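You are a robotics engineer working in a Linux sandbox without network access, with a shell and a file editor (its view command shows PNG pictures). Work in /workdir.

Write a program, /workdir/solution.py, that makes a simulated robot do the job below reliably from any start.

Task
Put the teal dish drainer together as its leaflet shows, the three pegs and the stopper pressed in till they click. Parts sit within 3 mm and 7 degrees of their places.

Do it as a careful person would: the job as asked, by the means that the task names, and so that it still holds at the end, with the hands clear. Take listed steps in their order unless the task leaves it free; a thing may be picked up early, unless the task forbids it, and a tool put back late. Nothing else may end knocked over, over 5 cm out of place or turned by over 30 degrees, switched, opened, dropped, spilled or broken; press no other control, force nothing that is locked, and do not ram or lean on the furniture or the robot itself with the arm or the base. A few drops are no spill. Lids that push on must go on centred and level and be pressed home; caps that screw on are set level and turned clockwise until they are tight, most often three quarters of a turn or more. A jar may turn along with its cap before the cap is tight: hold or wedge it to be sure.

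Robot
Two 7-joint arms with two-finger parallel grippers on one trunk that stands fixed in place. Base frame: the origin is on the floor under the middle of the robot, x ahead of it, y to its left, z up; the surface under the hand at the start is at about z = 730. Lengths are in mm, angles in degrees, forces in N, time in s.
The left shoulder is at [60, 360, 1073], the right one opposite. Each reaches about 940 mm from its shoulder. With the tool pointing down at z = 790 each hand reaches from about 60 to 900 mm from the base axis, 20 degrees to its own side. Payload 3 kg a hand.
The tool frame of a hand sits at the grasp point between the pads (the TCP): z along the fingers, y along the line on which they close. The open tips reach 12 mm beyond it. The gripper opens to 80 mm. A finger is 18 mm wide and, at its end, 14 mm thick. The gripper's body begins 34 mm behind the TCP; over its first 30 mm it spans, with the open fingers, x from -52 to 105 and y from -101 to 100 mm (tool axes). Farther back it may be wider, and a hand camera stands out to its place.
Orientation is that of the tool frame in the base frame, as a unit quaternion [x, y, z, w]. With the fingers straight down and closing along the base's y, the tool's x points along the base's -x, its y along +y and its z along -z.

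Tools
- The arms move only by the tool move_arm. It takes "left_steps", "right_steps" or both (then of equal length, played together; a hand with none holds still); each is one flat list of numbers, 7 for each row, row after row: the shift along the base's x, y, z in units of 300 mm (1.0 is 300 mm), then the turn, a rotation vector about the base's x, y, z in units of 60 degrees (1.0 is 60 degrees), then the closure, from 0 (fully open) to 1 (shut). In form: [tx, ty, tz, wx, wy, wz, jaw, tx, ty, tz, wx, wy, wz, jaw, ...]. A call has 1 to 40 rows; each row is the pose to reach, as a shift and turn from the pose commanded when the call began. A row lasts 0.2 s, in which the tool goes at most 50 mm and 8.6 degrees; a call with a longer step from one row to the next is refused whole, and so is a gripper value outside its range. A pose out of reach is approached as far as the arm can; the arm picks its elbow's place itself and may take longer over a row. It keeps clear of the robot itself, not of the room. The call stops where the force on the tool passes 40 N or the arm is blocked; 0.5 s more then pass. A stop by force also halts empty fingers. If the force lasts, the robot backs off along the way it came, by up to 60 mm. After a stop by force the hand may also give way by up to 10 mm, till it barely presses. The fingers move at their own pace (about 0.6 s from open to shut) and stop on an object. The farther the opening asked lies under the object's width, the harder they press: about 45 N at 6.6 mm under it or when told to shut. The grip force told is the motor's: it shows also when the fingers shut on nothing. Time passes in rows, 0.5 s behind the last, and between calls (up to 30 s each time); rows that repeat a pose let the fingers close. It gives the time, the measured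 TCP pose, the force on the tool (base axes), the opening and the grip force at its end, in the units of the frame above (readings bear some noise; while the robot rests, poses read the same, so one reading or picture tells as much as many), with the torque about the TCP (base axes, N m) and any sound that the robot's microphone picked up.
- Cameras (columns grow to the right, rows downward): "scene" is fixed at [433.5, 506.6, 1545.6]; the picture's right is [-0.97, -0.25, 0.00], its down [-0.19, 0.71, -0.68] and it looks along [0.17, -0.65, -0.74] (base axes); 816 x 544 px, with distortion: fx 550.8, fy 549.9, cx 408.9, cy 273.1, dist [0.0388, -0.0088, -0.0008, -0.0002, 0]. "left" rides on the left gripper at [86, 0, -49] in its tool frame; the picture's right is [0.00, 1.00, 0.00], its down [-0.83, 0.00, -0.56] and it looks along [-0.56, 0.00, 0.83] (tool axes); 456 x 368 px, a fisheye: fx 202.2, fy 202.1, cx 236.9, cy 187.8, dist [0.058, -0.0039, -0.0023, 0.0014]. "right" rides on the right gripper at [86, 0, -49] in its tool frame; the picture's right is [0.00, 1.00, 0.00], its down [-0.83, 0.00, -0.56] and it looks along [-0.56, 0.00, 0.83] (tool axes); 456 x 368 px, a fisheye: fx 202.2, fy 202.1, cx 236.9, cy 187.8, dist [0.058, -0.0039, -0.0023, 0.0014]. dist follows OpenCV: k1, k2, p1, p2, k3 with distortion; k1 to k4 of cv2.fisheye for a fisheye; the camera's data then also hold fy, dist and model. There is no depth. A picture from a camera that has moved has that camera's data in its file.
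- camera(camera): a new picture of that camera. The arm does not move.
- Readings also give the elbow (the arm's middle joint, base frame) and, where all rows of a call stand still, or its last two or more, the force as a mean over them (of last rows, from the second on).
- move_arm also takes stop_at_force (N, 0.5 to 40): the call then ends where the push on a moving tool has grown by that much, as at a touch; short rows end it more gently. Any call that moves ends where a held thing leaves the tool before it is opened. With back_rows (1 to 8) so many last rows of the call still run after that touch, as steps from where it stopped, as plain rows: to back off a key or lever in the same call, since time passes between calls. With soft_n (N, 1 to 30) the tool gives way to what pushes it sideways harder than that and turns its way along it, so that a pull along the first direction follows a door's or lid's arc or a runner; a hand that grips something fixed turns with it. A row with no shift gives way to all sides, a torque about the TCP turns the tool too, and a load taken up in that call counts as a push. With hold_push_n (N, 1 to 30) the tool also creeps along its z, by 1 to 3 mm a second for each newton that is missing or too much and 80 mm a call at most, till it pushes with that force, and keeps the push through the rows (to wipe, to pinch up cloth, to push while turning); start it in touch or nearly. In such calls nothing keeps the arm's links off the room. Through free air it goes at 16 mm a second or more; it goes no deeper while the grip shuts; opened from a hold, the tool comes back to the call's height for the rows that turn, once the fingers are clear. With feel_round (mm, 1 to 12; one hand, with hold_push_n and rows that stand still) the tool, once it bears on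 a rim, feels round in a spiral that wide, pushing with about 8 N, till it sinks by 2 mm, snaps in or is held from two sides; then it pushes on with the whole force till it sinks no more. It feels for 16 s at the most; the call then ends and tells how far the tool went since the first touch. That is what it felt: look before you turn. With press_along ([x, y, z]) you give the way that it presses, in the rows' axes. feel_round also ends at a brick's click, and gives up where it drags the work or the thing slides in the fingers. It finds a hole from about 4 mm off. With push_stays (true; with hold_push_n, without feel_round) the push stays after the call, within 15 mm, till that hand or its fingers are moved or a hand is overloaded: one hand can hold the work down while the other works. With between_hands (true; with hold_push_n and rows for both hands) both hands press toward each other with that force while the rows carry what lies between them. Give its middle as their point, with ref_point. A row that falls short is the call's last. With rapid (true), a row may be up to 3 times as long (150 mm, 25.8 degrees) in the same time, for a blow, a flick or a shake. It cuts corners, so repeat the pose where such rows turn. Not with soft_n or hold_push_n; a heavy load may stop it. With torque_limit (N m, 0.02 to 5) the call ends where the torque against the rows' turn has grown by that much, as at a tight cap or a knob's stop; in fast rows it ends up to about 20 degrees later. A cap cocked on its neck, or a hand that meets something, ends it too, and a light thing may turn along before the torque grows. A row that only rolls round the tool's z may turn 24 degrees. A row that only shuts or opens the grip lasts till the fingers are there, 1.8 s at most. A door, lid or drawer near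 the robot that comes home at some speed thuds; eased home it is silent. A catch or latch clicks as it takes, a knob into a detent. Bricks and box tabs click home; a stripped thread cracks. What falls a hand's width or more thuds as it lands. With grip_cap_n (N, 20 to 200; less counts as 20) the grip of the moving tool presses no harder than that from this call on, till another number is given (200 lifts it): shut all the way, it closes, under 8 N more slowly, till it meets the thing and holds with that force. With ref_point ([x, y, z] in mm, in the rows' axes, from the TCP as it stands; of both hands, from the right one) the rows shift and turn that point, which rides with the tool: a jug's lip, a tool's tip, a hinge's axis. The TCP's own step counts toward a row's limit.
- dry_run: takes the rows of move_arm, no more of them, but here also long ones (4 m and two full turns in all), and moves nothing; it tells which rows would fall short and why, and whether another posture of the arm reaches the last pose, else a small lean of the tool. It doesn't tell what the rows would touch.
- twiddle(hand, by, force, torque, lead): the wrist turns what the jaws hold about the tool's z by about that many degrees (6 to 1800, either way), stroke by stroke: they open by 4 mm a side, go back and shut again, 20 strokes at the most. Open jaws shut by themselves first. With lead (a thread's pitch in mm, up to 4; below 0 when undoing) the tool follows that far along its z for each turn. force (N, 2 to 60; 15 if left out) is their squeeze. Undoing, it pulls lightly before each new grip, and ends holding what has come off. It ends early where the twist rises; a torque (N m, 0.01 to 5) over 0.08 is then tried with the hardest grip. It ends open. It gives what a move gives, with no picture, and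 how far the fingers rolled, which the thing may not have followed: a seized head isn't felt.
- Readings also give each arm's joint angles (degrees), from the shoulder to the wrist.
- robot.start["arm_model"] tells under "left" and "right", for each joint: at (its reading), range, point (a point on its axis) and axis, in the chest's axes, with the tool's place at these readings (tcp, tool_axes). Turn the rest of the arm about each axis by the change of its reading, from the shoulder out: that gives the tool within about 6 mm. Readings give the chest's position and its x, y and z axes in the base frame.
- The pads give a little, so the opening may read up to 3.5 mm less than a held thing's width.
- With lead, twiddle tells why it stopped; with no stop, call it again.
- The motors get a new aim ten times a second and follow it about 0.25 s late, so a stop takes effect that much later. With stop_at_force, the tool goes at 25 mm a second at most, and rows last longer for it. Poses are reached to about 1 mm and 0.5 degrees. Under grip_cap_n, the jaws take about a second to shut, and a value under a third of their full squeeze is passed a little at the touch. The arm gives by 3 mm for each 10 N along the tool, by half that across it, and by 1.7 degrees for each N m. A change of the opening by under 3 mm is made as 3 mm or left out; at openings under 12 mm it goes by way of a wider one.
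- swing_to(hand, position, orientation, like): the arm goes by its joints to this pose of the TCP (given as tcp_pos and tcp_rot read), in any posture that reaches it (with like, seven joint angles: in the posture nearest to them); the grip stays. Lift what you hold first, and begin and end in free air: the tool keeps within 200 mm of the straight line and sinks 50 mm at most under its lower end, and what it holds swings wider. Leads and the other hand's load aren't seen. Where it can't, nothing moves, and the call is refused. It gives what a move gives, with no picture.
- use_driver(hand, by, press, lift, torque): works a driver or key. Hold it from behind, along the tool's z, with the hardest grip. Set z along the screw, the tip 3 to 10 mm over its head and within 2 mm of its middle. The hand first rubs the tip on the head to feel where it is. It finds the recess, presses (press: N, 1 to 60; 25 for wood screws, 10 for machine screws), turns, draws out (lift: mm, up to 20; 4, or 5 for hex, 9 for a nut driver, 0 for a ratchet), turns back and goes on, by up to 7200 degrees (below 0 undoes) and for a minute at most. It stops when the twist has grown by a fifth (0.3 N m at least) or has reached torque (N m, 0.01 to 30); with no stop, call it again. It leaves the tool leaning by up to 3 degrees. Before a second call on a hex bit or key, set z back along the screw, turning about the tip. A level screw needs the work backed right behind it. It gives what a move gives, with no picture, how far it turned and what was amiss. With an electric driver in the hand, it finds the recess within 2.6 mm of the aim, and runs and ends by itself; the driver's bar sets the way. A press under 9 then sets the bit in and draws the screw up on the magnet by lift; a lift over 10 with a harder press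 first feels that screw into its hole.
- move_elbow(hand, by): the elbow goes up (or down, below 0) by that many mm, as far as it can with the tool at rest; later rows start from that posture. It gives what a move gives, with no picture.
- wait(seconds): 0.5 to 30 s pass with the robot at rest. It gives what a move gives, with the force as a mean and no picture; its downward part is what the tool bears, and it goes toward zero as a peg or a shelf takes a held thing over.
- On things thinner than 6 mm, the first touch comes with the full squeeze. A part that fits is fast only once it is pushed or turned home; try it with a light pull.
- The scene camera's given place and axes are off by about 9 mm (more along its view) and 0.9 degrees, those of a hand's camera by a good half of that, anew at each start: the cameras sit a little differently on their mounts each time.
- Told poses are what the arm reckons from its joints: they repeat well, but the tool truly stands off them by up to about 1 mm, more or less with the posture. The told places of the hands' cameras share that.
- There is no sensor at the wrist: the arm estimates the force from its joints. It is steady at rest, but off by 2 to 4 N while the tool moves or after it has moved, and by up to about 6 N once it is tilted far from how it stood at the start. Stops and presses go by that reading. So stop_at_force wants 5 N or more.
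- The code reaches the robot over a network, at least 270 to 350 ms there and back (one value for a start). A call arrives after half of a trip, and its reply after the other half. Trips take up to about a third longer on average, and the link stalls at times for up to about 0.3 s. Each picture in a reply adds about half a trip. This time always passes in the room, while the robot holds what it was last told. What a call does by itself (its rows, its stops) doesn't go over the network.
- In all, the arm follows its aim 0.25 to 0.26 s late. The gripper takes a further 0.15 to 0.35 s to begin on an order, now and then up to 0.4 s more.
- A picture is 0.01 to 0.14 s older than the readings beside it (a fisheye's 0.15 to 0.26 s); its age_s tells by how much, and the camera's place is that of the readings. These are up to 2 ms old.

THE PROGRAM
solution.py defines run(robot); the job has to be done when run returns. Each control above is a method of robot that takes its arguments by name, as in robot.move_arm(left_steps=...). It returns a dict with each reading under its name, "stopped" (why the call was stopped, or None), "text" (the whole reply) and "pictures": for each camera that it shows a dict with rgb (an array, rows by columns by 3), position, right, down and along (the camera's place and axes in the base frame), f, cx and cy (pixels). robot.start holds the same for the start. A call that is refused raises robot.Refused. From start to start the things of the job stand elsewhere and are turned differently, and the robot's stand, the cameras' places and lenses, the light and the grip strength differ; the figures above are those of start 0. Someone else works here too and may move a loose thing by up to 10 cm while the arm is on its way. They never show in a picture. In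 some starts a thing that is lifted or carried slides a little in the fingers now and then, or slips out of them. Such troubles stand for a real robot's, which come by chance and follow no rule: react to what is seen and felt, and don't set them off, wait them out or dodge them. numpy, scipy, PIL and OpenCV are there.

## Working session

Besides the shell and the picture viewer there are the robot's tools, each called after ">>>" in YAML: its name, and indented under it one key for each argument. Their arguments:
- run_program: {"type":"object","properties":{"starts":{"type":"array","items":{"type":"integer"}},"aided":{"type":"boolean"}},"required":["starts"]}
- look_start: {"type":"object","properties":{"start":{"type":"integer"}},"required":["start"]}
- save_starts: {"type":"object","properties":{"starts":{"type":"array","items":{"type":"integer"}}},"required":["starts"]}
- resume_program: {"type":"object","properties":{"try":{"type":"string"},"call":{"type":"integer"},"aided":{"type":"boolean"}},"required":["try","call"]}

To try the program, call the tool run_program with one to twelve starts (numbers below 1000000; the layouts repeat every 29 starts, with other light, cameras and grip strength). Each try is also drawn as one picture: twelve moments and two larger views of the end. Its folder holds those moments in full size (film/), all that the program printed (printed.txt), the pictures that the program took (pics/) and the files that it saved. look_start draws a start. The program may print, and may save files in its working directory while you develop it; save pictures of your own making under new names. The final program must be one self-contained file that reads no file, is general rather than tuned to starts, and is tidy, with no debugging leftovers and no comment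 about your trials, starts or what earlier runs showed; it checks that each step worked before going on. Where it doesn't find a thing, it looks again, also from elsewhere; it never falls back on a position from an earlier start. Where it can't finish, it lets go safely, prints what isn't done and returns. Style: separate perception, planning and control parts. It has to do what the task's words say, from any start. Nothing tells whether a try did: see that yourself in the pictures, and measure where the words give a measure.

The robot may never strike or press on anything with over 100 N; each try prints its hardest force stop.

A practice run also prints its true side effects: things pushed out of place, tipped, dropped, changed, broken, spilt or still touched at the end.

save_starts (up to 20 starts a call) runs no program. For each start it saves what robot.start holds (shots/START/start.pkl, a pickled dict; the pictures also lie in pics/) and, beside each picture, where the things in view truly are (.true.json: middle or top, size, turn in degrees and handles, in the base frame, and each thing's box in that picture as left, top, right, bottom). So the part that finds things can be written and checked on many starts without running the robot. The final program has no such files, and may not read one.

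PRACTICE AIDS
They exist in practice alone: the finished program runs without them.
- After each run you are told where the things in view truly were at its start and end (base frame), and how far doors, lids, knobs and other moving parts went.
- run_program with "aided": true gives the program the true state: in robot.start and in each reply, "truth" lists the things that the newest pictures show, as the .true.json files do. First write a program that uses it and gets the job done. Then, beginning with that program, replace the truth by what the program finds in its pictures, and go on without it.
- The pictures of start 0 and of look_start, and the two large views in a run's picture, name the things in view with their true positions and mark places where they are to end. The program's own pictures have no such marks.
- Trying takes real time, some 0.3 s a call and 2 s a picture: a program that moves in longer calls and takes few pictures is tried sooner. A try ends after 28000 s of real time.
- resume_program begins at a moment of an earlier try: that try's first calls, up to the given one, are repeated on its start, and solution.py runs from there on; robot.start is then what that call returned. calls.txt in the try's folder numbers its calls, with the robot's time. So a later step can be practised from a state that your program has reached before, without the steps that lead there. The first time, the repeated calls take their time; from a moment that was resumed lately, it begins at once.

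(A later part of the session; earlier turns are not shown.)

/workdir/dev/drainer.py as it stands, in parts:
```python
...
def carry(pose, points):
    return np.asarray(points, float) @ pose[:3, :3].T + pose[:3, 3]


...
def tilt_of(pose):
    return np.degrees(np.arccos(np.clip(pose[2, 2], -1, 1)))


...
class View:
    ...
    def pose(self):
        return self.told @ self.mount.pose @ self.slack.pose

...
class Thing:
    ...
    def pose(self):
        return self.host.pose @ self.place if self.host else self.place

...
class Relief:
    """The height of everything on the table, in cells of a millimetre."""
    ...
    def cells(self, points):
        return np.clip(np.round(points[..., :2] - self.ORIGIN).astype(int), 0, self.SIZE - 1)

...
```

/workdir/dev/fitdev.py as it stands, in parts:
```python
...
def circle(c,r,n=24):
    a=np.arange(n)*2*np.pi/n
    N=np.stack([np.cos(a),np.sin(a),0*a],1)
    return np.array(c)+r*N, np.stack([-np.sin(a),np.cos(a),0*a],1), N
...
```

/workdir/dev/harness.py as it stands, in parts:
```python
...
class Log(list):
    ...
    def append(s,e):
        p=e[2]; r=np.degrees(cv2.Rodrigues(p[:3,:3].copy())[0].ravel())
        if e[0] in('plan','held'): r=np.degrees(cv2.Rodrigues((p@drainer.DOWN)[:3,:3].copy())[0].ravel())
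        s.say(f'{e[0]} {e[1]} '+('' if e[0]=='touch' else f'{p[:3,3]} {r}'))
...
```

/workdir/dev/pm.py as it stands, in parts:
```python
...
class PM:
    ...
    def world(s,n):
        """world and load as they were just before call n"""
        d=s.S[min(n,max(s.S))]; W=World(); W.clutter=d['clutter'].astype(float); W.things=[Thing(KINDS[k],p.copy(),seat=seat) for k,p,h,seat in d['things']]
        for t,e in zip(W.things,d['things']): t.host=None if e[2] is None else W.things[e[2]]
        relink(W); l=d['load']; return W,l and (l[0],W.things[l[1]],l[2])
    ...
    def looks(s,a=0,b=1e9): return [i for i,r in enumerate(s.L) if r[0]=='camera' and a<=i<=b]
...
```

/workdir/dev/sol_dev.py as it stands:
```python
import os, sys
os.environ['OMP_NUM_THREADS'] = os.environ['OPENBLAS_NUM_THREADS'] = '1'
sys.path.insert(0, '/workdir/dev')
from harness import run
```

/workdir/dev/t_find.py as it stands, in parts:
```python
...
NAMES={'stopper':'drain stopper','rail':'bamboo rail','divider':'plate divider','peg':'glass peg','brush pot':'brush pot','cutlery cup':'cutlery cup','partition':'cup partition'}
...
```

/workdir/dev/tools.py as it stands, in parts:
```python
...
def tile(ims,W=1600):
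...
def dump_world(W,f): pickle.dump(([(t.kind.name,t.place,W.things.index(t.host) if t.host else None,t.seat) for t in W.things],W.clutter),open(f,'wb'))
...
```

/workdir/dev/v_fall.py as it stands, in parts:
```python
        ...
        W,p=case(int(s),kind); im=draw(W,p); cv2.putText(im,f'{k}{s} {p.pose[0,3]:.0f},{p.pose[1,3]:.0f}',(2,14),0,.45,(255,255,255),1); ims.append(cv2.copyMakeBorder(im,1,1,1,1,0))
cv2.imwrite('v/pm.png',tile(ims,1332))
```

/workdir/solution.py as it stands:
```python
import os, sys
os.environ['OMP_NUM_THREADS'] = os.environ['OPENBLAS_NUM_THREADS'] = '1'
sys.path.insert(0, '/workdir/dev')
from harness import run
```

```bash
cd /workdir; cat > dev/drops.txt <<'E'
{150:{('stopper',1):0.0,('peg',1):0.0},
154:{('stopper',1):1.0,('divider',2):0.0},
161:{('rail',1):0.0,('partition',1):0.0},
163:{('peg',2):1.0,('cutlery cup',1):0.5},
167:{('divider',3):1.0,('brush pot',1):1.0},
168:{('stopper',1):0.5,('partition',1):1.0},
169:{('rail',2):1.0,('peg',3):0.0},
171:{('divider',1):0.0,('cutlery cup',1):0.0},
172:{('stopper',1):0.0,('brush pot',1):0.5}}
E
cp dev/sol_dev.py solution.py; cat dev/summ.py
```

```text
import sys,re,glob
for d in sorted(glob.glob(f'/workdir/runs/{sys.argv[1]}_start*')):
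    if len(sys.argv)>2 and d.split('start')[1] not in sys.argv[2:]: continue
    out=''; A=None; L=open(d+'/dbg.txt').read().split('\n')
    for l in L:
        m=re.match(r' *(\d+) +(\d+)s (.*)',l)
        if not m: continue
        n,t,r=m.groups()
        if r.startswith('plan'):
            k=re.findall(r"'(.*?)', '(.*?)', \(?([-\d.]+)",r)[0]; out+=f' |{n} {k[0][:3]} {k[1][0]}{k[2]}'
        elif r.startswith('touch'): out+=(' p' if "'p'" in r else ' t')+re.findall(r'-?\d+\.\d*',r)[0]
        elif r.startswith('dheld'):
            s=float(r.split()[1])
            if A is None: A=s
            else:
                if s-A>.08: out+=f' SLID@{n}({A},{r[6:]})'
                elif A<.55 and 'sto' not in out[-30:]: out+=f' weak{A}'
                A=None
        elif r.startswith('placed'):
            v=[float(x) for x in re.findall(r'-?\d+\.\d*',r)]
            if v[0]<.6 or max(map(abs,v[1:3]))>1.5 or abs(v[3])>2 or max(map(abs,v[4:]))>2: out+=' '+re.sub(' +',' ',r)
        elif r.startswith('track'):
            s=float(re.findall(r'\d\.\d+',r)[0]); v=[float(x) for x in re.findall(r'-?\d+\.\d*',r)][1:]
            if s<.55 or max(map(abs,v[:2]))>2: out+=f' @{n}'+re.sub(' +',' ',r[5:r.index(']')+1])
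        elif r.startswith(('PRINT','STOP','REFUSED','Traceback','cpu','NOTE')): out+=f' @{n} '+r[:90]
        elif r.startswith('heard') and 'snap' not in r: out+=f' @{n} '+r
    print(d.split('/')[-1],out,'\n')
```

>>> run_program:
  starts: [150,154,161,163,167,168,169,171,172]
  aided: true

```text
start 150: the program ran to its end; ended at 1275 s after 473 calls; force stops 0; side effects: none; picture: runs/024_start150/film.png
truly, at the start (base frame, mm): drainer base middle [639.0, 15.0, 740.0], turned -90.0 degrees; bamboo rail middle [804.0, 92.0, 739.0], turned 73.0 degrees; bamboo rail middle [815.0, 346.0, 739.0], turned -96.0 degrees; plate divider middle [548.0, 320.0, 778.0], turned -112.0 degrees; plate divider middle [585.0, 305.0, 778.0], turned -112.0 degrees; plate divider middle [622.0, 289.0, 778.0], turned -112.0 degrees; plate divider middle [659.0, 274.0, 778.0], turned -112.0 degrees; plate divider middle [696.0, 259.0, 778.0], turned -112.0 degrees; cutlery cup middle [488.0, -258.0, 772.0], turned 129.0 degrees; cup partition middle [798.0, -283.0, 786.0], turned -58.0 degrees; brush pot middle [683.0, -270.0, 760.0], turned -81.0 degrees; glass peg middle [798.0, -60.0, 783.0], turned -94.0 degrees; glass peg middle [795.0, -105.0, 783.0], turned -94.0 degrees; glass peg middle [792.0, -150.0, 783.0], turned -94.0 degrees; drain stopper middle [452.0, 48.0, 739.0], turned -22.0 degrees; divider block middle [622.0, 289.0, 741.0], turned -112.0 degrees
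truly, at the end (base frame, mm): drainer base middle [639.0, 15.0, 740.0], turned -90.0 degrees; bamboo rail middle [804.0, 92.0, 739.0], turned 73.0 degrees; bamboo rail middle [815.0, 346.0, 739.0], turned -96.0 degrees; plate divider middle [548.0, 320.0, 778.0], turned -112.0 degrees; plate divider middle [585.0, 305.0, 778.0], turned -112.0 degrees; plate divider middle [622.0, 289.0, 778.0], turned -112.0 degrees; plate divider middle [659.0, 274.0, 778.0], turned -112.0 degrees; plate divider middle [696.0, 259.0, 778.0], turned -112.0 degrees; cutlery cup middle [488.0, -258.0, 772.0], turned 129.0 degrees; cup partition middle [798.0, -283.0, 786.0], turned -58.0 degrees; brush pot middle [683.0, -270.0, 760.0], turned -81.0 degrees; glass peg middle [798.0, -60.0, 783.0], turned -94.0 degrees; glass peg middle [795.0, -105.0, 783.0], turned -94.0 degrees; glass peg middle [792.0, -150.0, 783.0], turned -94.0 degrees; drain stopper middle [354.0, -209.0, 739.0], turned -63.0 degrees; valve cover middle [570.0, -455.0, 749.0], turned -90.0 degrees
55 147s Looking again, as it was dropped for a test.
104 279s Looking again, as row 1 steps farther than a row can; nothing moved.
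153 412s Looking again, as row 1 steps farther than a row can; nothing moved.
203 546s Looking again, as row 1 steps farther than a row can; nothing moved.
252 680s Looking again, as row 1 steps farther than a row can; nothing moved.
305 826s Looking again, as a part slipped out of the left hand.
349 920s Looking again, as no stopper is to be seen.
390 1037s Looking again, as no hand can get at the stopper.
431 1156s Looking again, as no stopper is to be seen.
473 1275s Looking again, as no hand can get at the stopper.
473 1275s Not built in: stopper, rail, rail, divider, divider, divider, divider, divider, peg, peg, peg, brush pot, cutlery cup, partition

start 154: the program ran to its end; ended at 872 s after 352 calls; force stops 0; side effects: dr fin0 is still touched; picture: runs/024_start154/film.png
truly, at the start (base frame, mm): drainer base middle [595.0, 40.0, 740.0], turned -100.0 degrees; bamboo rail middle [777.0, 63.0, 739.0], turned -103.0 degrees; bamboo rail middle [845.0, 120.0, 739.0], turned -96.0 degrees; plate divider middle [655.0, 304.0, 778.0], turned -92.0 degrees; plate divider middle [695.0, 303.0, 778.0], turned -92.0 degrees; plate divider middle [735.0, 301.0, 778.0], turned -92.0 degrees; plate divider middle [775.0, 299.0, 778.0], turned -92.0 degrees; plate divider middle [815.0, 298.0, 778.0], turned -92.0 degrees; cutlery cup middle [575.0, -201.0, 772.0], turned -100.0 degrees; cup partition middle [740.0, -276.0, 786.0], turned -79.0 degrees; brush pot middle [736.0, -185.0, 760.0], turned 158.0 degrees; glass peg middle [820.0, -75.0, 783.0], turned -78.0 degrees; glass peg middle [830.0, -119.0, 783.0], turned -78.0 degrees; glass peg middle [840.0, -163.0, 783.0], turned -78.0 degrees; drain stopper middle [485.0,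 -227.0, 739.0], turned -114.0 degrees; divider block middle [735.0, 301.0, 741.0], turned -92.0 degrees
truly, at the end (base frame, mm): drainer base middle [595.0, 40.0, 740.0], turned -100.0 degrees; bamboo rail middle [674.0, 78.0, 746.0], turned -100.0 degrees; bamboo rail middle [596.0, 92.0, 746.0], turned -100.0 degrees; plate divider middle [546.0, -22.0, 1022.0], turned 30.0 degrees; plate divider middle [645.0, 140.0, 782.0], turned -10.0 degrees; plate divider middle [735.0, 301.0, 778.0], turned -92.0 degrees; plate divider middle [775.0, 299.0, 778.0], turned -92.0 degrees; plate divider middle [815.0, 298.0, 778.0], turned -92.0 degrees; cutlery cup middle [575.0, -201.0, 772.0], turned -100.0 degrees; cup partition middle [740.0, -276.0, 786.0], turned -79.0 degrees; brush pot middle [736.0, -185.0, 760.0], turned 158.0 degrees; glass peg middle [820.0, -75.0, 783.0], turned -78.0 degrees; glass peg middle [830.0, -119.0, 783.0], turned -78.0 degrees; glass peg middle [840.0, -163.0, 783.0], turned -78.0 degrees; drain stopper middle [502.0, -58.0, 746.0], turned -73.0 degrees; peg block middle [830.0, -119.0, 740.0], turned -78.0 degrees
49 134s Looking again, as the stopper is not where it was.
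104 280s Looking again, as it was dropped for a test.
272 688s Looking again, as it was dropped for a test.
338 859s Looking again, as row 1 steps farther than a row can; nothing moved.
340 861s Looking again, as row 1 steps farther than a row can; nothing moved.
342 863s Looking again, as row 1 steps farther than a row can; nothing moved.
344 864s Looking again, as row 1 steps farther than a row can; nothing moved.
346 866s Looking again, as row 1 steps farther than a row can; nothing moved.
348 868s Looking again, as row 1 steps farther than a row can; nothing moved.
350 870s Looking again, as row 1 steps farther than a row can; nothing moved.
352 872s The hands are not clear, as row 1 steps farther than a row can; nothing moved.
352 872s Not built in: divider, divider, divider, divider, peg, peg, peg, brush pot, cutlery cup, partition

start 161: the program ran to its end; ended at 2089 s after 833 calls; force stops 0; side effects: none; picture: runs/024_start161/film.png
truly, at the start (base frame, mm): drainer base middle [529.0, -32.0, 740.0], turned 171.0 degrees; bamboo rail middle [773.0, 61.0, 739.0], turned -85.0 degrees; bamboo rail middle [843.0, 37.0, 739.0], turned -85.0 degrees; plate divider middle [460.0, 226.0, 778.0], turned -75.0 degrees; plate divider middle [499.0, 237.0, 778.0], turned -75.0 degrees; plate divider middle [537.0, 248.0, 778.0], turned -75.0 degrees; plate divider middle [576.0, 258.0, 778.0], turned -75.0 degrees; plate divider middle [615.0, 269.0, 778.0], turned -75.0 degrees; cutlery cup middle [635.0, -296.0, 772.0], turned 16.0 degrees; cup partition middle [809.0, -309.0, 786.0], turned -110.0 degrees; brush pot middle [708.0, -399.0, 760.0], turned 8.0 degrees; glass peg middle [801.0, -125.0, 783.0], turned -107.0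 degrees; glass peg middle [788.0, -168.0, 783.0], turned -107.0 degrees; glass peg middle [775.0, -211.0, 783.0], turned -107.0 degrees; drain stopper middle [793.0, -66.0, 739.0], turned 154.0 degrees; divider block middle [537.0, 248.0, 741.0], turned -75.0 degrees
truly, at the end (base frame, mm): drainer base middle [529.0, -32.0, 740.0], turned 171.0 degrees; bamboo rail middle [569.0, -111.0, 746.0], turned -9.0 degrees; bamboo rail middle [581.0, -32.0, 746.0], turned -10.0 degrees; plate divider middle [520.0, -61.0, 781.0], turned -99.0 degrees; plate divider middle [547.0, -67.0, 781.0], turned -99.0 degrees; plate divider middle [575.0, -72.0, 781.0], turned -99.0 degrees; plate divider middle [602.0, -75.0, 781.0], turned -99.0 degrees; plate divider middle [630.0, -81.0, 781.0], turned -99.0 degrees; cutlery cup middle [421.0, -71.0, 779.0], turned -9.0 degrees; cup partition middle [706.0, -286.0, 731.0], turned -105.0 degrees; brush pot middle [434.0, 3.0, 767.0], turned 14.0 degrees; glass peg middle [508.0, 39.0, 785.0], turned -99.0 degrees; glass peg middle [579.0, 27.0, 785.0], turned -99.0 degrees; glass peg middle [650.0, 15.0, 785.0], turned -115.0 degrees; drain stopper middle [431.0, 60.0, 746.0], turned 160.0 degrees; valve cover middle [570.0, -505.0, 749.0], turned -90.0 degrees
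90 239s Looking again, as it was dropped for a test.
439 1077s Looking again, as the cutlery cup is not where it was.
553 1320s Looking again, as it was dropped for a test.
593 1409s Looking again, as no hand can get at the partition.
634 1522s Looking again, as no hand can get at the partition.
675 1636s Looking again, as no hand can get at the partition.
713 1750s Looking again, as no hand can get at the partition.
754 1863s Looking again, as no hand can get at the partition.
795 1978s Looking again, as no hand can get at the partition.
833 2089s Looking again, as no hand can get at the partition.
833 2089s Not built in: partition

start 163: the program ran to its end; ended at 2416 s after 935 calls; force stops 1, the hardest at 40 N; side effects: none; picture: runs/024_start163/film.png
truly, at the start (base frame, mm): drainer base middle [556.0, -128.0, 740.0], turned 173.0 degrees; bamboo rail middle [793.0, 57.0, 739.0], turned 94.0 degrees; bamboo rail middle [846.0, -68.0, 739.0], turned -88.0 degrees; plate divider middle [510.0, 111.0, 778.0], turned -103.0 degrees; plate divider middle [549.0, 102.0, 778.0], turned -103.0 degrees; plate divider middle [588.0, 93.0, 778.0], turned -103.0 degrees; plate divider middle [627.0, 84.0, 778.0], turned -103.0 degrees; plate divider middle [666.0, 76.0, 778.0], turned -103.0 degrees; cutlery cup middle [457.0, -338.0, 772.0], turned -169.0 degrees; cup partition middle [751.0, -373.0, 786.0], turned -81.0 degrees; brush pot middle [618.0, -328.0, 760.0], turned 176.0 degrees; glass peg middle [782.0, -205.0, 783.0], turned -60.0 degrees; glass peg middle [805.0, -244.0, 783.0], turned -60.0 degrees; glass peg middle [827.0, -283.0, 783.0], turned -60.0 degrees; drain stopper middle [678.0, -375.0, 739.0], turned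 -24.0 degrees; divider block middle [588.0, 93.0, 741.0], turned -103.0 degrees
truly, at the end (base frame, mm): drainer base middle [556.0, -128.0, 740.0], turned 173.0 degrees; bamboo rail middle [600.0, -206.0, 746.0], turned 173.0 degrees; bamboo rail middle [609.0, -126.0, 746.0], turned 173.0 degrees; plate divider middle [660.0, -173.0, 782.0], turned -97.0 degrees; plate divider middle [632.0, -169.0, 782.0], turned -96.0 degrees; plate divider middle [604.0, -167.0, 782.0], turned -97.0 degrees; plate divider middle [576.0, -163.0, 782.0], turned -97.0 degrees; plate divider middle [549.0, -160.0, 782.0], turned -97.0 degrees; cutlery cup middle [457.0, -338.0, 772.0], turned -169.0 degrees; cup partition middle [751.0, -373.0, 786.0], turned -81.0 degrees; brush pot middle [618.0, -328.0, 760.0], turned 176.0 degrees; glass peg middle [422.0, 177.0, 777.0], turned 78.0 degrees; glass peg middle [676.0, -76.0, 785.0], turned -66.0 degrees; glass peg middle [827.0, -283.0, 783.0], turned -60.0 degrees; drain stopper middle [454.0, -41.0, 746.0], turned 23.0 degrees; valve cover middle [570.0, -555.0, 749.0], turned -90.0 degrees
303 735s Looking again, as it was dropped for a test.
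356 880s Looking again, as the peg did not follow the fingers.
409 1025s Looking again, as the peg did not follow the fingers.
462 1171s Looking again, as the peg did not follow the fingers.
515 1317s Looking again, as the peg did not follow the fingers.
574 1480s Looking again, as the right hand met something on its way to the peg.
658 1716s Looking again, as the left hand has no free way.
722 1901s Looking again, as the right hand has no free way.
785 2082s Looking again, as the left hand has no free way.
924 2383s Looking again, as the peg does not go in.
926 2390s The peg does not go back: the left hand has no free way.
935 2416s Not built in: peg, peg, brush pot, cutlery cup, partition

start 167: the program ran to its end; ended at 1676 s after 675 calls; force stops 0; side effects: none; picture: runs/024_start167/film.png
truly, at the start (base frame, mm): drainer base middle [625.0, -36.0, 740.0], turned -87.0 degrees; bamboo rail middle [778.0, 65.0, 739.0], turned -84.0 degrees; bamboo rail middle [838.0, 55.0, 739.0], turned 81.0 degrees; plate divider middle [455.0, 208.0, 778.0], turned -77.0 degrees; plate divider middle [494.0, 217.0, 778.0], turned -77.0 degrees; plate divider middle [533.0, 225.0, 778.0], turned -77.0 degrees; plate divider middle [572.0, 234.0, 778.0], turned -77.0 degrees; plate divider middle [611.0, 243.0, 778.0], turned -77.0 degrees; cutlery cup middle [501.0, -320.0, 772.0], turned -170.0 degrees; cup partition middle [711.0, -331.0, 786.0], turned -92.0 degrees; brush pot middle [675.0, -423.0, 760.0], turned -169.0 degrees; glass peg middle [843.0, -142.0, 783.0], turned -93.0 degrees; glass peg middle [840.0, -187.0, 783.0], turned -93.0 degrees; glass peg middle [838.0, -231.0, 783.0], turned -93.0 degrees; drain stopper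 middle [731.0, -237.0, 739.0], turned -102.0 degrees; slotted block middle [711.0, -331.0, 743.0], turned -92.0 degrees
truly, at the end (base frame, mm): drainer base middle [625.0, -36.0, 740.0], turned -87.0 degrees; bamboo rail middle [694.0, 20.0, 746.0], turned -87.0 degrees; bamboo rail middle [614.0, 15.0, 746.0], turned 93.0 degrees; plate divider middle [657.0, -38.0, 781.0], turned 3.0 degrees; plate divider middle [656.0, -10.0, 781.0], turned 3.0 degrees; plate divider middle [654.0, 18.0, 781.0], turned 3.0 degrees; plate divider middle [653.0, 46.0, 781.0], turned -177.0 degrees; plate divider middle [651.0, 74.0, 781.0], turned 3.0 degrees; cutlery cup middle [689.0, -134.0, 779.0], turned -87.0 degrees; cup partition middle [689.0, -135.0, 791.0], turned -87.0 degrees; brush pot middle [613.0, -137.0, 767.0], turned 164.0 degrees; glass peg middle [561.0, -72.0, 785.0], turned -102.0 degrees; glass peg middle [557.0, 0.0, 785.0], turned -87.0 degrees; glass peg middle [553.0, 72.0, 785.0], turned -87.0 degrees; drain stopper middle [557.0, -152.0, 746.0], turned -98.0 degrees; valve cover middle [570.0, -505.0, 749.0], turned -90.0 degrees
214 524s Looking again, as it was dropped for a test.
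267 670s Looking again, as the divider did not follow the fingers.
495 1236s Looking again, as it was dropped for a test.
675 1675s The drainer is together.

start 168: the program ran to its end; ended at 1628 s after 644 calls; force stops 0; side effects: none; picture: runs/024_start168/film.png
truly, at the start (base frame, mm): drainer base middle [563.0, -6.0, 740.0], turned 11.0 degrees; bamboo rail middle [782.0, 109.0, 739.0], turned 94.0 degrees; bamboo rail middle [843.0, 178.0, 739.0], turned -96.0 degrees; plate divider middle [561.0, 220.0, 778.0], turned -76.0 degrees; plate divider middle [600.0, 229.0, 778.0], turned -76.0 degrees; plate divider middle [639.0, 238.0, 778.0], turned -76.0 degrees; plate divider middle [678.0, 248.0, 778.0], turned -76.0 degrees; plate divider middle [716.0, 257.0, 778.0], turned -76.0 degrees; cutlery cup middle [553.0, -228.0, 772.0], turned 174.0 degrees; cup partition middle [653.0, -283.0, 786.0], turned -91.0 degrees; brush pot middle [531.0, -375.0, 760.0], turned -153.0 degrees; glass peg middle [796.0, -119.0, 783.0], turned -92.0 degrees; glass peg middle [795.0, -164.0, 783.0], turned -92.0 degrees; glass peg middle [794.0, -209.0, 783.0], turned -92.0 degrees; drain stopper middle [759.0, -357.0, 739.0], turned 142.0 degrees; slotted block middle [653.0, -283.0, 743.0], turned -91.0 degrees
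truly, at the end (base frame, mm): drainer base middle [563.0, -6.0, 740.0], turned 11.0 degrees; bamboo rail middle [498.0, 55.0, 746.0], turned 11.0 degrees; bamboo rail middle [514.0, -23.0, 746.0], turned -169.0 degrees; plate divider middle [561.0, 26.0, 781.0], turned -79.0 degrees; plate divider middle [534.0, 22.0, 781.0], turned -78.0 degrees; plate divider middle [507.0, 16.0, 781.0], turned -79.0 degrees; plate divider middle [479.0, 11.0, 781.0], turned -78.0 degrees; plate divider middle [452.0, 5.0, 781.0], turned -78.0 degrees; cutlery cup middle [650.0, 72.0, 779.0], turned -169.0 degrees; cup partition middle [650.0, 72.0, 791.0], turned 12.0 degrees; brush pot middle [665.0, -3.0, 767.0], turned -141.0 degrees; glass peg middle [608.0, -64.0, 785.0], turned -93.0 degrees; glass peg middle [537.0, -78.0, 785.0], turned -93.0 degrees; glass peg middle [467.0, -93.0, 785.0], turned -94.0 degrees; drain stopper middle [688.0, -56.0, 746.0], turned 109.0 degrees; valve cover middle [570.0, -505.0, 749.0], turned -90.0 degrees
54 151s Looking again, as it was dropped for a test.
451 1125s Looking again, as it was dropped for a test.
493 1217s Looking again, as no hand can get at the partition.
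644 1628s The drainer is together.

start 169: the program ran to its end; ended at 1997 s after 773 calls; force stops 0; side effects: none; picture: runs/024_start169/film.png
truly, at the start (base frame, mm): drainer base middle [594.0, -38.0, 740.0], turned -104.0 degrees; bamboo rail middle [766.0, 117.0, 739.0], turned -94.0 degrees; bamboo rail middle [824.0, 83.0, 739.0], turned -88.0 degrees; plate divider middle [495.0, 295.0, 778.0], turned -82.0 degrees; plate divider middle [535.0, 300.0, 778.0], turned -82.0 degrees; plate divider middle [574.0, 306.0, 778.0], turned -82.0 degrees; plate divider middle [614.0, 312.0, 778.0], turned -82.0 degrees; plate divider middle [653.0, 318.0, 778.0], turned -82.0 degrees; cutlery cup middle [808.0, -363.0, 772.0], turned -17.0 degrees; cup partition middle [798.0, -273.0, 786.0], turned -96.0 degrees; brush pot middle [681.0, -326.0, 760.0], turned 84.0 degrees; glass peg middle [804.0, -102.0, 783.0], turned -104.0 degrees; glass peg middle [793.0, -146.0, 783.0], turned -104.0 degrees; glass peg middle [782.0, -190.0, 783.0], turned -104.0 degrees; drain stopper middle [518.0, -273.0, 739.0], turned 98.0 degrees; divider block middle [574.0, 306.0, 741.0], turned -82.0 degrees
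truly, at the end (base frame, mm): drainer base middle [594.0, -38.0, 740.0], turned -104.0 degrees; bamboo rail middle [677.0, -6.0, 746.0], turned -104.0 degrees; bamboo rail middle [599.0, 14.0, 746.0], turned -104.0 degrees; plate divider middle [630.0, -23.0, 782.0], turned -14.0 degrees; plate divider middle [624.0, -50.0, 782.0], turned -14.0 degrees; plate divider middle [637.0, 5.0, 782.0], turned -14.0 degrees; plate divider middle [645.0, 32.0, 782.0], turned -14.0 degrees; plate divider middle [651.0, 58.0, 782.0], turned -14.0 degrees; cutlery cup middle [811.0, -370.0, 772.0], turned -23.0 degrees; cup partition middle [798.0, -273.0, 786.0], turned -96.0 degrees; brush pot middle [681.0, -326.0, 760.0], turned 84.0 degrees; glass peg middle [776.0, -99.0, 777.0], turned -104.0 degrees; glass peg middle [540.0, 17.0, 785.0], turned -105.0 degrees; glass peg middle [558.0, 87.0, 785.0], turned -105.0 degrees; drain stopper middle [495.0, -128.0, 746.0], turned 114.0 degrees; valve cover middle [570.0, -455.0, 749.0], turned -90.0 degrees
83 204s Looking again, as the stopper does not seem to sit in its place.
201 505s Looking again, as it was dropped for a test.
469 1163s Looking again, as it was dropped for a test.
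510 1250s Looking again, as no peg is to be seen.
557 1409s Looking again, as the peg is not where it was.
601 1507s Looking again, as no hand can get at the peg.
641 1624s Looking again, as no peg is to be seen.
690 1787s Looking again, as the fingers did not close on the peg.
733 1881s Looking again, as no hand can get at the peg.
773 1997s Looking again, as no peg is to be seen.
773 1997s Not built in: peg, brush pot, cutlery cup, partition

start 171: the program ran to its end; ended at 1434 s after 587 calls; force stops 0; side effects: none; picture: runs/024_start171/film.png
truly, at the start (base frame, mm): drainer base middle [628.0, 39.0, 740.0], turned -83.0 degrees; bamboo rail middle [778.0, 155.0, 739.0], turned 91.0 degrees; bamboo rail middle [835.0, 115.0, 739.0], turned -89.0 degrees; plate divider middle [567.0, 287.0, 778.0], turned -76.0 degrees; plate divider middle [606.0, 297.0, 778.0], turned -76.0 degrees; plate divider middle [645.0, 306.0, 778.0], turned -76.0 degrees; plate divider middle [683.0, 316.0, 778.0], turned -76.0 degrees; plate divider middle [722.0, 325.0, 778.0], turned -76.0 degrees; cutlery cup middle [502.0, -198.0, 772.0], turned 43.0 degrees; cup partition middle [710.0, -255.0, 786.0], turned -110.0 degrees; brush pot middle [622.0, -179.0, 760.0], turned -53.0 degrees; glass peg middle [817.0, -83.0, 783.0], turned -103.0 degrees; glass peg middle [807.0, -127.0, 783.0], turned -103.0 degrees; glass peg middle [796.0, -170.0, 783.0], turned -103.0 degrees; drain stopper middle [770.0, -336.0, 739.0], turned 19.0 degrees; divider block middle [645.0, 306.0, 741.0], turned -76.0 degrees
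truly, at the end (base frame, mm): drainer base middle [628.0, 38.0, 740.0], turned -83.0 degrees; bamboo rail middle [694.0, 98.0, 746.0], turned 97.0 degrees; bamboo rail middle [614.0, 88.0, 746.0], turned -83.0 degrees; plate divider middle [657.0, 66.0, 781.0], turned -173.0 degrees; plate divider middle [661.0, 37.0, 781.0], turned 7.0 degrees; plate divider middle [650.0, 121.0, 781.0], turned 7.0 degrees; plate divider middle [647.0, 148.0, 781.0], turned 7.0 degrees; plate divider middle [653.0, 93.0, 781.0], turned 7.0 degrees; cutlery cup middle [699.0, -55.0, 779.0], turned 97.0 degrees; cup partition middle [699.0, -56.0, 791.0], turned -83.0 degrees; brush pot middle [622.0, -64.0, 767.0], turned 0.0 degrees; glass peg middle [567.0, -2.0, 785.0], turned -98.0 degrees; glass peg middle [558.0, 69.0, 785.0], turned -98.0 degrees; glass peg middle [549.0, 141.0, 785.0], turned -98.0 degrees; drain stopper middle [569.0, -82.0, 746.0], turned 25.0 degrees; valve cover middle [570.0, -455.0, 749.0], turned -90.0 degrees
158 387s Looking again, as it was dropped for a test.
452 1100s Looking again, as a part slipped out of the right hand.
587 1434s The drainer is together.

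start 172: the program ran to its end; ended at 1524 s after 622 calls; force stops 0; side effects: none; picture: runs/024_start172/film.png
truly, at the start (base frame, mm): drainer base middle [552.0, -96.0, 740.0], turned -29.0 degrees; bamboo rail middle [778.0, 36.0, 739.0], turned -101.0 degrees; bamboo rail middle [842.0, 65.0, 739.0], turned -94.0 degrees; plate divider middle [616.0, 235.0, 778.0], turned -87.0 degrees; plate divider middle [656.0, 237.0, 778.0], turned -87.0 degrees; plate divider middle [696.0, 239.0, 778.0], turned -87.0 degrees; plate divider middle [736.0, 241.0, 778.0], turned -87.0 degrees; plate divider middle [776.0, 244.0, 778.0], turned -87.0 degrees; cutlery cup middle [604.0, -327.0, 772.0], turned 119.0 degrees; cup partition middle [777.0, -335.0, 786.0], turned -89.0 degrees; brush pot middle [510.0, -330.0, 760.0], turned 158.0 degrees; glass peg middle [813.0, -98.0, 783.0], turned -105.0 degrees; glass peg middle [802.0, -141.0, 783.0], turned -105.0 degrees; glass peg middle [790.0, -185.0, 783.0], turned -105.0 degrees; drain stopper middle [708.0, -360.0, 739.0], turned -133.0 degrees; divider block middle [696.0, 239.0, 741.0], turned -87.0 degrees
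truly, at the end (base frame, mm): drainer base middle [551.0, -96.0, 740.0], turned -29.0 degrees; bamboo rail middle [542.0, -7.0, 746.0], turned -29.0 degrees; bamboo rail middle [502.0, -77.0, 746.0], turned -29.0 degrees; plate divider middle [473.0, -14.0, 781.0], turned -120.0 degrees; plate divider middle [497.0, -29.0, 781.0], turned -120.0 degrees; plate divider middle [522.0, -42.0, 781.0], turned -120.0 degrees; plate divider middle [546.0, -56.0, 781.0], turned -120.0 degrees; plate divider middle [570.0, -70.0, 781.0], turned -120.0 degrees; cutlery cup middle [668.0, -96.0, 779.0], turned 151.0 degrees; cup partition middle [668.0, -96.0, 791.0], turned -30.0 degrees; brush pot middle [629.0, -161.0, 767.0], turned 114.0 degrees; glass peg middle [547.0, -169.0, 785.0], turned -104.0 degrees; glass peg middle [484.0, -134.0, 785.0], turned -105.0 degrees; glass peg middle [421.0, -99.0, 785.0], turned -104.0 degrees; drain stopper middle [613.0, -216.0, 746.0], turned 140.0 degrees; valve cover middle [570.0, -505.0, 749.0], turned -90.0 degrees
55 147s Looking again, as it was dropped for a test.
124 329s Looking again, as the stopper does not seem to sit in its place.
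463 1142s Looking again, as it was dropped for a test.
622 1524s The drainer is together.
```

```bash
cd /workdir; export OMP_NUM_THREADS=1; cat dev/calls.py; grep -E "NOTE|plan|REFUSED|DRY|STOP|PRINT" runs/024_start150/dbg.txt | cut -c1-200 | head -40; ./py dev/calls.py 024_start150 96 105; ./py dev/calls.py 024_start154 322 341
```

```text
import sys; from harness import *
run,a,b=sys.argv[1],int(sys.argv[2]),int(sys.argv[3])
for i,(n,k,o) in enumerate(records('runs/'+run)):
    if a<=i<=b and n!='camera':
        if isinstance(o,str): print(i,n,o); continue
        s=[x for x in k if x.endswith('_steps')]
        if n=='dry_run' or not s: print(i,n,o['text'][:100]); continue
        h=s[0][:-6]; r=np.array(k[s[0]]).reshape(-1,7)
        print(i,h,len(r),'last',r[-1,:3]*300,r[-1,3:6]*60,round(80*(1-r[-1,6])),{x:v for x,v in k.items() if x not in s and x!='press_along'},'->',np.array(o[h+'_tcp_pos']),'F',np.array(o[h+'_wrist_force']),'w',o[h+'_grip_width'],o.get('heard') or '',(o['stopped'] or '')[:60])
  45    94s plan ('stopper', 'left', (3.0)) [ 0.  0. 21.] [0. 0. 0.]
  55   147s NOTE DROPPED stopper at [467.3  27.2 880.9]
  55   147s PRINT Looking again, as it was dropped for a test.
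  98   240s NOTE find stopper [(0.01), (0.61), (0.61), (0.61)] [486.7  52.2 748.3] [111.8 139.7 -12.3]
 100   240s plan ('RESCUE', 'right', (4.5), 46) [-0.5 -0.5  5.6] [163.2  67.6 -11.3]
 104   279s REFUSED move_arm row 1 steps farther than a row can; nothing moved
 104   279s PRINT Looking again, as row 1 steps farther than a row can; nothing moved.
 147   374s NOTE find rail [0.08, 0.63, 0.63, 0.63] [815.1 345.6 730.8] [-2.2 -1.9 83.9]
 147   374s NOTE find stopper [(0.02), (0.65), (0.65), (0.64)] [484.7  50.4 748.4] [164.3  72.7   7.3]
 149   374s plan ('RESCUE', 'left', (4.5), 46) [0.4 0.2 5.5] [-172.6  -46.2   -7. ]
 153   412s REFUSED move_arm row 1 steps farther than a row can; nothing moved
 153   412s PRINT Looking again, as row 1 steps farther than a row can; nothing moved.
 197   506s NOTE find stopper [(0.64), (0.63), (0.63)] [484.7  52.6 748.2] [-18.8 175.2 -14.1]
 199   506s plan ('RESCUE', 'right', (4.5), 46) [-0.2 -0.9  5.6] [137.8 105.7 -11.7]
 203   546s REFUSED move_arm row 1 steps farther than a row can; nothing moved
 203   546s PRINT Looking again, as row 1 steps farther than a row can; nothing moved.
 246   641s NOTE find rail [0.11, 0.58, 0.58, 0.58] [814.6 345.6 730.7] [-2.5 -2.2 84.2]
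 246   641s NOTE find stopper [(0.01), (0.59), (0.58), (0.58)] [486.7  51.8 748.7] [-111.  -140.9   10.5]
 248   641s plan ('RESCUE', 'right', (4.6), 46) [-0.3 -0.6  5.5] [152.8  88.2  -8.9]
 252   680s REFUSED move_arm row 1 steps farther than a row can; nothing moved
 252   680s PRINT Looking again, as row 1 steps farther than a row can; nothing moved.
 295   775s NOTE find rail [0.08, 0.62, 0.62, 0.62] [814.9 345.6 730.9] [-1.7 -1.7 84.1]
 295   775s NOTE find stopper [(0.01), (0.66), (0.66), (0.65)] [484.9  50.5 748.3] [-179.1   -7.2   -5.6]
 297   775s plan ('RESCUE', 'left', (4.6), 46) [ 0.3 -0.1  5.5] [177.9 -23.4   5.6]
 305   826s STOP stopped in row 9 (left hand): the held thing left the tool; the commanded pose is now the measured one
 305   826s PRINT Looking again, as a part slipped out of the left hand.
 349   920s NOTE find stopper [(0.0), (0.02), 0.29, (0.22), (0.21)] [ 674.4 -249.1  754.2] [-26.9 -77.7 -26. ]
 349   920s PRINT Looking again, as no stopper is to be seen.
 390  1037s NOTE find cutlery cup [(0.04), 0.62, 0.61, 0.58] [ 485.1 -261.6  732.4] [-1.2  1.9 39.1]
 390  1037s NOTE find stopper [(0.02), 0.5, 0.42, 0.42] [ 492.8 -244.2  751.8] [ 35.3 -41.3  54.1]
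 390  1037s PRINT Looking again, as no hand can get at the stopper.
 431  1156s NOTE find rail [0.11, 0.09, 0.61, 0.61, 0.61] [814.6 345.4 730.7] [-1.4 -1.4 84. ]
 431  1156s NOTE find stopper [] [0. 0. 0.] [0. 0. 0.]
 431  1156s PRINT Looking again, as no stopper is to be seen.
 473  1275s NOTE find rail [0.12, 0.11, 0.64, 0.64, 0.64] [814.3 345.3 731.7] [-1.5 -1.2 83.9]
 473  1275s NOTE find stopper [(0.02), 0.55, 0.55, 0.54] [ 500.7 -291.2  759.3] [ -34.9 -110.3  -42.6]
 473  1275s PRINT Looking again, as no hand can get at the stopper.
 473  1275s PRINT Not built in: stopper, rail, rail, divider, divider, divider, divider, divider, peg, peg, peg, brush pot, cutlery cup, partition
97 right 20 last [-218.5 -416.1  170. ] [  -0.1   -0.1 -135.1] 80 {} -> [ 449.9 -429.8 1049.7] F [ 2.1 -0.5 -1.6] w 80.0  
98 swing_to time_s: 240.1
left_tcp_pos: [449.6, 430.0, 1050.1]
left_tcp_rot: [0.0, 1.0, 0.0, 0.001]
left_wrist_f
99 dry_run every row is in reach
100 dry_run every row is in reach
101 right 16 last [  36.   480.4 -190.4] [ 0.2 -0.1 57.4] 46 {} -> [485.7  50.4 859.6] F [-1.   0.6  0.7] w 46.0  
102 right 14 last [  0.2   0.5 -60.4] [-0.  -0.   0.2] 46 {'stop_at_force': 7.0} -> [486.4  50.7 799. ] F [ 0.1 -0.5 -0.3] w 46.0  
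104 move_arm row 1 steps farther than a row can; nothing moved
105 right 18 last [ -36.4 -480.7  251. ] [ -0.4  -0.  -57.4] 46 {} -> [ 449.3 -429.8 1050.2] F [ 1.   1.9 -1.8] w 46.0  
322 left 5 last [0. 0. 0.] [0. 0. 0.] 0 {} -> [640.8 285.7 768.8] F [-0.1 -0.8  0.8] w 4.6  
323 left 5 last [ 0.  0. 26.] [0. 0. 0.] 0 {} -> [640.8 285.6 794.9] F [ 0.6 -1.2 -0.9] w 4.6  
324 left 22 last [ -63.7 -125.7  159.2] [ 27.1   9.3 -98.8] 0 {} -> [577.2 160.  954. ] F [-1.2  0.1 -1.1] w 4.6  
325 left 22 last [ -82.6 -162.8   70.3] [  -4.9  -40.3 -126.1] 0 {} -> [ 493.7   -3.4 1024.6] F [-2.  -0.4 -1.6] w 4.6  
326 left 2 last [-2.8 -6.8  2.9] [-1.4 -0.2 -5.5] 0 {} -> [ 492.2   -9.  1027.3] F [-2.3  0.5  1.3] w 4.6  
327 left 2 last [-1.3 -1.2  0.2] [ 0.1 -0.3 -0.1] 0 {} -> [ 490.5  -11.6 1027.9] F [-3.1  0.1  0. ] w 4.6  
328 right 13 last [163.7 349.1  21.1] [44.8 40.3 12.8] 24 {} -> [ 613.3  -80.6 1070.7] F [ 0.6  0.2 -1.5] w 24.3  
329 right 2 last [ 0.5 -0.   0.1] [0.2 0.2 0.1] 24 {} -> [ 614.1  -80.5 1071.4] F [ 0.4  0.6 -1.5] w 24.3  
332 right 2 last [-3.7  1.8  3.7] [-0.9 -1.2 -0.3] 24 {} -> [ 610.3  -78.9 1075.5] F [ 1.4  1.1 -1.7] w 24.3  
333 right 16 last [-45.   39.8 -36.6] [-0.   0.3 -0.1] 24 {'stop_at_force': 7.0} -> [ 565.6  -39.6 1038.8] F [ 1.6  0.4 -1.4] w 24.3  
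334 right 5 last [0. 0. 0.] [0. 0. 0.] 0 {} -> [ 565.4  -39.3 1038.3] F [ 1.8  0.  -1.8] w 5.7  
335 left 5 last [0. 0. 0.] [0. 0. 0.] 16 {} -> [ 490.6  -11.4 1027.8] F [-3.7  0.1 -0.3] w 15.6  
336 left 11 last [-22.9 119.2  69.8] [0. 0. 0.] 16 {} -> [ 467.5  107.5 1097.3] F [-2.7 -0.3 -0.4] w 15.6  
337 left 22 last [ -9.2 169.7 -24.9] [ 13.   35.5 114.5] 16 {} -> [ 464.7  181.2 1085.6] F [-2.5  1.3 -3.5] w 15.6  
338 move_arm row 1 steps farther than a row can; nothing moved
339 left 22 last [ -9.8 165.9 -23.7] [-17.6  32.8 112.8] 16 {} -> [ 465.6  182.9 1085.6] F [-3.3  1.9 -2.7] w 15.6  
340 move_arm row 1 steps farther than a row can; nothing moved
341 left 22 last [-10.4 164.7 -23.7] [-17.7  32.8 112.6] 16 {} -> [ 466.3  184.2 1084.5] F [-2.2  1.1 -2.8] w 15.6  
```

```bash
cd /workdir; export OMP_NUM_THREADS=1; for s in 161 168 169 163; do echo == $s; grep -E "NOTE|RESC|RELOC|DRAG|REFUSED|DRY|STOP|PRINT" runs/024_start$s/dbg.txt | grep -v thumb | sed 's/  */ /g; s/[()]//g' | cut -c1-150 | awk -v s=$s '(s==161&&$1>550&&$1<680)||(s==168&&$1>450)||(s==169&&$1>460)||(s==163&&$1>300)'; done; cat > dev/v_world.py <<'E'
"""RUN:call ... : relief around the stray parts just before that call, with the true centre"""
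from t_find import *
ims=[]; R=130
for a in sys.argv[1:]:
    run,n=a.split(':'); P=PM(run); n=int(n); W,_=P.world(n); dump_world(W,f'worlds/g{run[-3:]}_{n}.pkl')
    for t in [t for t in W.things if t.stray]:
        r=Relief(W); c=r.cells(carry(t.pose,(0,0,t.kind.height/2))); h=r.grown[1][c[0]-R:c[0]+R,c[1]-R:c[1]+R]-TABLE
        im=cv2.applyColorMap((np.sqrt(h.clip(0,120)/120)*255).astype(np.uint8),cv2.COLORMAP_TURBO)
        q=r.cells(carry(t.pose,t.kind.shape.corners))-c+R; cv2.polylines(im,[cv2.convexHull(q[:,::-1].astype(np.int32))],True,(255,255,255),1)
        for x in {tuple(x['centre']) for m in P.looks(n-30,n) for x in P.L[m][2].get('truth') or [] if x['name']==NAMES[t.kind.name]}:
            u=r.cells(np.array(x))-c+R; cv2.circle(im,(int(u[1]),int(u[0])),4,(255,0,255),-1)
        im=im[::-1,::-1].copy(); cv2.putText(im,f'{a[-7:]} {t.pose[0,3]:.0f},{t.pose[1,3]:.0f} t{tilt_of(t.pose):.0f}',(2,14),0,.45,(255,255,255),1); ims.append(cv2.copyMakeBorder(im,1,1,1,1,0))
cv2.imwrite('v/pm.png',tile(ims,1310))
E
./py dev/v_world.py 024_start161:594 024_start168:494 024_start169:{552,602,683} 024_start163:{347,400,560,617,701}
```

```text
== 161
 553 1320s NOTE DROPPED partition at [ 784.1 -294.8 932.4]
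 553 1320s PRINT Looking again, as it was dropped for a test.
 593 1409s NOTE find partition [0.79, 0.79, 0.79] [ 754. -299.8 729.9] [-76.2 -57.2 59.3]
 593 1409s PRINT Looking again, as no hand can get at the partition.
 634 1522s NOTE find partition [0.78, 0.78, 0.78] [ 753.8 -299.8 730.1] [ 60.7 -80.8 -78.5]
 634 1522s PRINT Looking again, as no hand can get at the partition.
 675 1636s NOTE find partition [0.79, 0.78, 0.77] [ 753.9 -300.2 730.6] [-74.5 -59.2 57.2]
 675 1636s PRINT Looking again, as no hand can get at the partition.
== 168
 451 1125s NOTE DROPPED partition at [649.6 70.9 932.1]
 451 1125s PRINT Looking again, as it was dropped for a test.
 493 1217s NOTE find partition [0.75, 0.75, 0.74] [434.7 138.6 731.7] [-66.7 74.5 -76.9]
 493 1217s PRINT Looking again, as no hand can get at the partition.
 532 1333s NOTE find partition [0.77, 0.77, 0.77] [434.6 138.8 731. ] [72.4 63.1 62.8]
 533 1333s plan 'DRAG', 'left', 1.7, 56.0, array[473., 194.] [ 0. -5.8 16.7] [-11. -11. -89.5]
 545 1394s plan 'RELOCATE', 'right', 9.9 [ 0. 11.5 72.1] [-69. 69. 69.4]
 564 1442s plan 'RESCUE', 'left', 7.6, 72 [ 0. 11.5 40.1] [-69. -69. -69.4]
 578 1472s NOTE meet 0.73 [ 0.8 1.2 -0.3] [ 0.1 -0.1 0.8]
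 644 1628s PRINT The drainer is together.
== 169
 469 1163s NOTE DROPPED peg at [775.9 -97.7 924.1]
 469 1163s PRINT Looking again, as it was dropped for a test.
 510 1250s NOTE find peg [0.37, 0.36, 0.36] [622.6 47.2 762.6] [ 37.1 39.4 -48.4]
 510 1250s PRINT Looking again, as no peg is to be seen.
 551 1370s NOTE find peg [0.02, 0.02, 0.48, 0.48, 0.47] [ 752.6 -330.8 836.9] [100.8 58.2 42.7]
 553 1370s plan 'RESCUE', 'right', 2.4, 36 [ 0. 0.5 23.8] [-85.1 85.1 57.4]
 557 1409s PRINT Looking again, as the peg is not where it was.
 601 1507s NOTE find peg [0.05, 0.06, 0.54, 0.51, 0.51] [ 845.5 -359.1 765.4] [ 85.9 17. -155.4]
 601 1507s PRINT Looking again, as no hand can get at the peg.
 641 1624s NOTE find peg [0.39, 0.37, 0.36] [660.8 21.1 815.3] [-117.6 -81.1 61.5]
 641 1624s PRINT Looking again, as no peg is to be seen.
 682 1742s NOTE find peg [0.02, 0.54, 0.51, 0.49] [ 747.8 -361. 837.3] [-73.9 97.3 -55.1]
 684 1742s plan 'RESCUE', 'right', 3.7, 36 [-0.4 -1.3 23.4] [ 73.1 -95.2 47.2]
 690 1787s PRINT Looking again, as the fingers did not close on the peg.
 733 1881s NOTE find peg [0.03, 0.52, 0.44, 0.43] [ 852.5 -365.5 774.8] [-85. -28.3 136.8]
 733 1881s PRINT Looking again, as no hand can get at the peg.
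 773 1997s NOTE find peg [0.35, 0.34, 0.34] [619. 36.5 753.3] [ 46.3 -30.9 116. ]
 773 1997s PRINT Looking again, as no peg is to be seen.
 773 1997s PRINT Not built in: peg, brush pot, cutlery cup, partition
== 163
 303 735s NOTE DROPPED peg at [603.5 -67. 924.2]
 303 735s PRINT Looking again, as it was dropped for a test.
 345 827s NOTE find peg [0.78, 0.78, 0.68] [591.7 21.8 736.9] [ 91.9 -56.9 -98.2]
 346 827s plan 'DRAG', 'left', 1.6, 56.0, array[485., 35.] [ 0. 7.5 26.7] [ 5.5 -5.5 89.9]
 356 880s PRINT Looking again, as the peg did not follow the fingers.
 398 972s NOTE find peg [0.03, 0.04, 0.03, 0.02, 0.76, 0.76, 0.62] [577.9 23.5 737.3] [ 105.7 -44. -109.7]
 399 972s plan 'DRAG', 'left', 1.6, 56.0, array[471., 37.] [ 0. 7.5 27. ] [ 5.5 -5.5 89.9]
 409 1025s PRINT Looking again, as the peg did not follow the fingers.
 451 1118s NOTE find peg [0.06, 0.04, 0.79, 0.79, 0.64] [562.4 24.7 736.6] [ 25.4 -88.3 -36.2]
 452 1118s plan 'DRAG', 'left', 1.4, 56.0, array[476., 35.] [ 0. 7.5 26.8] [ 5.5 -5.5 89.9]
 462 1171s PRINT Looking again, as the peg did not follow the fingers.
 505 1267s NOTE find peg [0.02, 0.06, 0.77, 0.76, 0.65] [553.6 25.9 737. ] [ 99. -50.2 -103.5]
 506 1267s plan 'DRAG', 'left', 1.4, 56.0, array[487., 34.] [ 0. 7.5 26.7] [ 5.5 -5.5 89.9]
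 513 1315s STOP stopped in row 3 left hand: the force on the tool passed its limit at 40 N the readings are from after the stop; the commanded pose is
 515 1317s PRINT Looking again, as the peg did not follow the fingers.
 556 1408s NOTE find peg [0.01, 0.73, 0.73, 0.63] [552.7 26.5 736.7] [ 111.8 -35.6 -114.8]
 557 1408s plan 'DRAG', 'left', 1.4, 56.0, array[486., 34.] [ 0. 7.5 26.5] [ 5.5 -5.5 89.9]
 569 1465s plan 'RELOCATE', 'right', 14.8 [-8.6 5. 82.7] [-76.5 20.5 132.2]
 574 1480s PRINT Looking again, as the right hand met something on its way to the peg.
 618 1576s NOTE find peg [0.07, 0.76, 0.76, 0.64] [548.1 27.1 736.9] [ 95.4 -53.1 -100.2]
 619 1576s plan 'DRAG', 'left', 1.4, 56.0, array[481., 34.] [ 0. 7.5 26.7] [ 5.5 -5.5 89.9]
 631 1633s plan 'RELOCATE', 'left', 9.0 [-6.7 6.7 77. ] [-101.1 41.9 100.7]
 648 1682s plan 'RESCUE', 'right', 6.0, 36 [-4.6 4.6 42. ] [-101.1 41.9 100.7]
 658 1716s PRINT Looking again, as the left hand has no free way.
 710 1842s NOTE find peg [0.61, 0.56, 0.44] [469. 172.6 736.5] [-118.4 -5.6 116.1]
 712 1842s plan 'RESCUE', 'left', 5.8, 36 [-7.2 -1.9 42. ] [ 119.6 15.7 -119. ]
 722 1901s PRINT Looking again, as the right hand has no free way.
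 773 2020s NOTE find peg [0.01, 0.77, 0.77, 0.71] [465.2 173. 736.9] [ 126.8 -11.6 -126.6]
 775 2020s plan 'RESCUE', 'right', 7.3, 36 [-9.5 0. 41.9] [ 127.7 -0. -126.9]
 785 2082s PRINT Looking again, as the left hand has no free way.
 836 2204s NOTE find peg [0.06, 0.02, 0.0, 0.71, 0.68, 0.66] [373.3 179.4 734.7] [114.9 14.7 114.5]
 838 2204s plan 'RESCUE', 'right', 7.6, 36 [10.1 2.7 42.1] [-118.6 -15.6 -119.9]
 852 2268s NOTE meet 0.55 [1.2 0.1 1.7] [ 0.2 -0.1 -0. ]
 924 2383s PRINT Looking again, as the peg does not go in.
 926 2390s PRINT The peg does not go back: the left hand has no free way.
 935 2416s PRINT Not built in: peg, peg, brush pot, cutlery cup, partition
```

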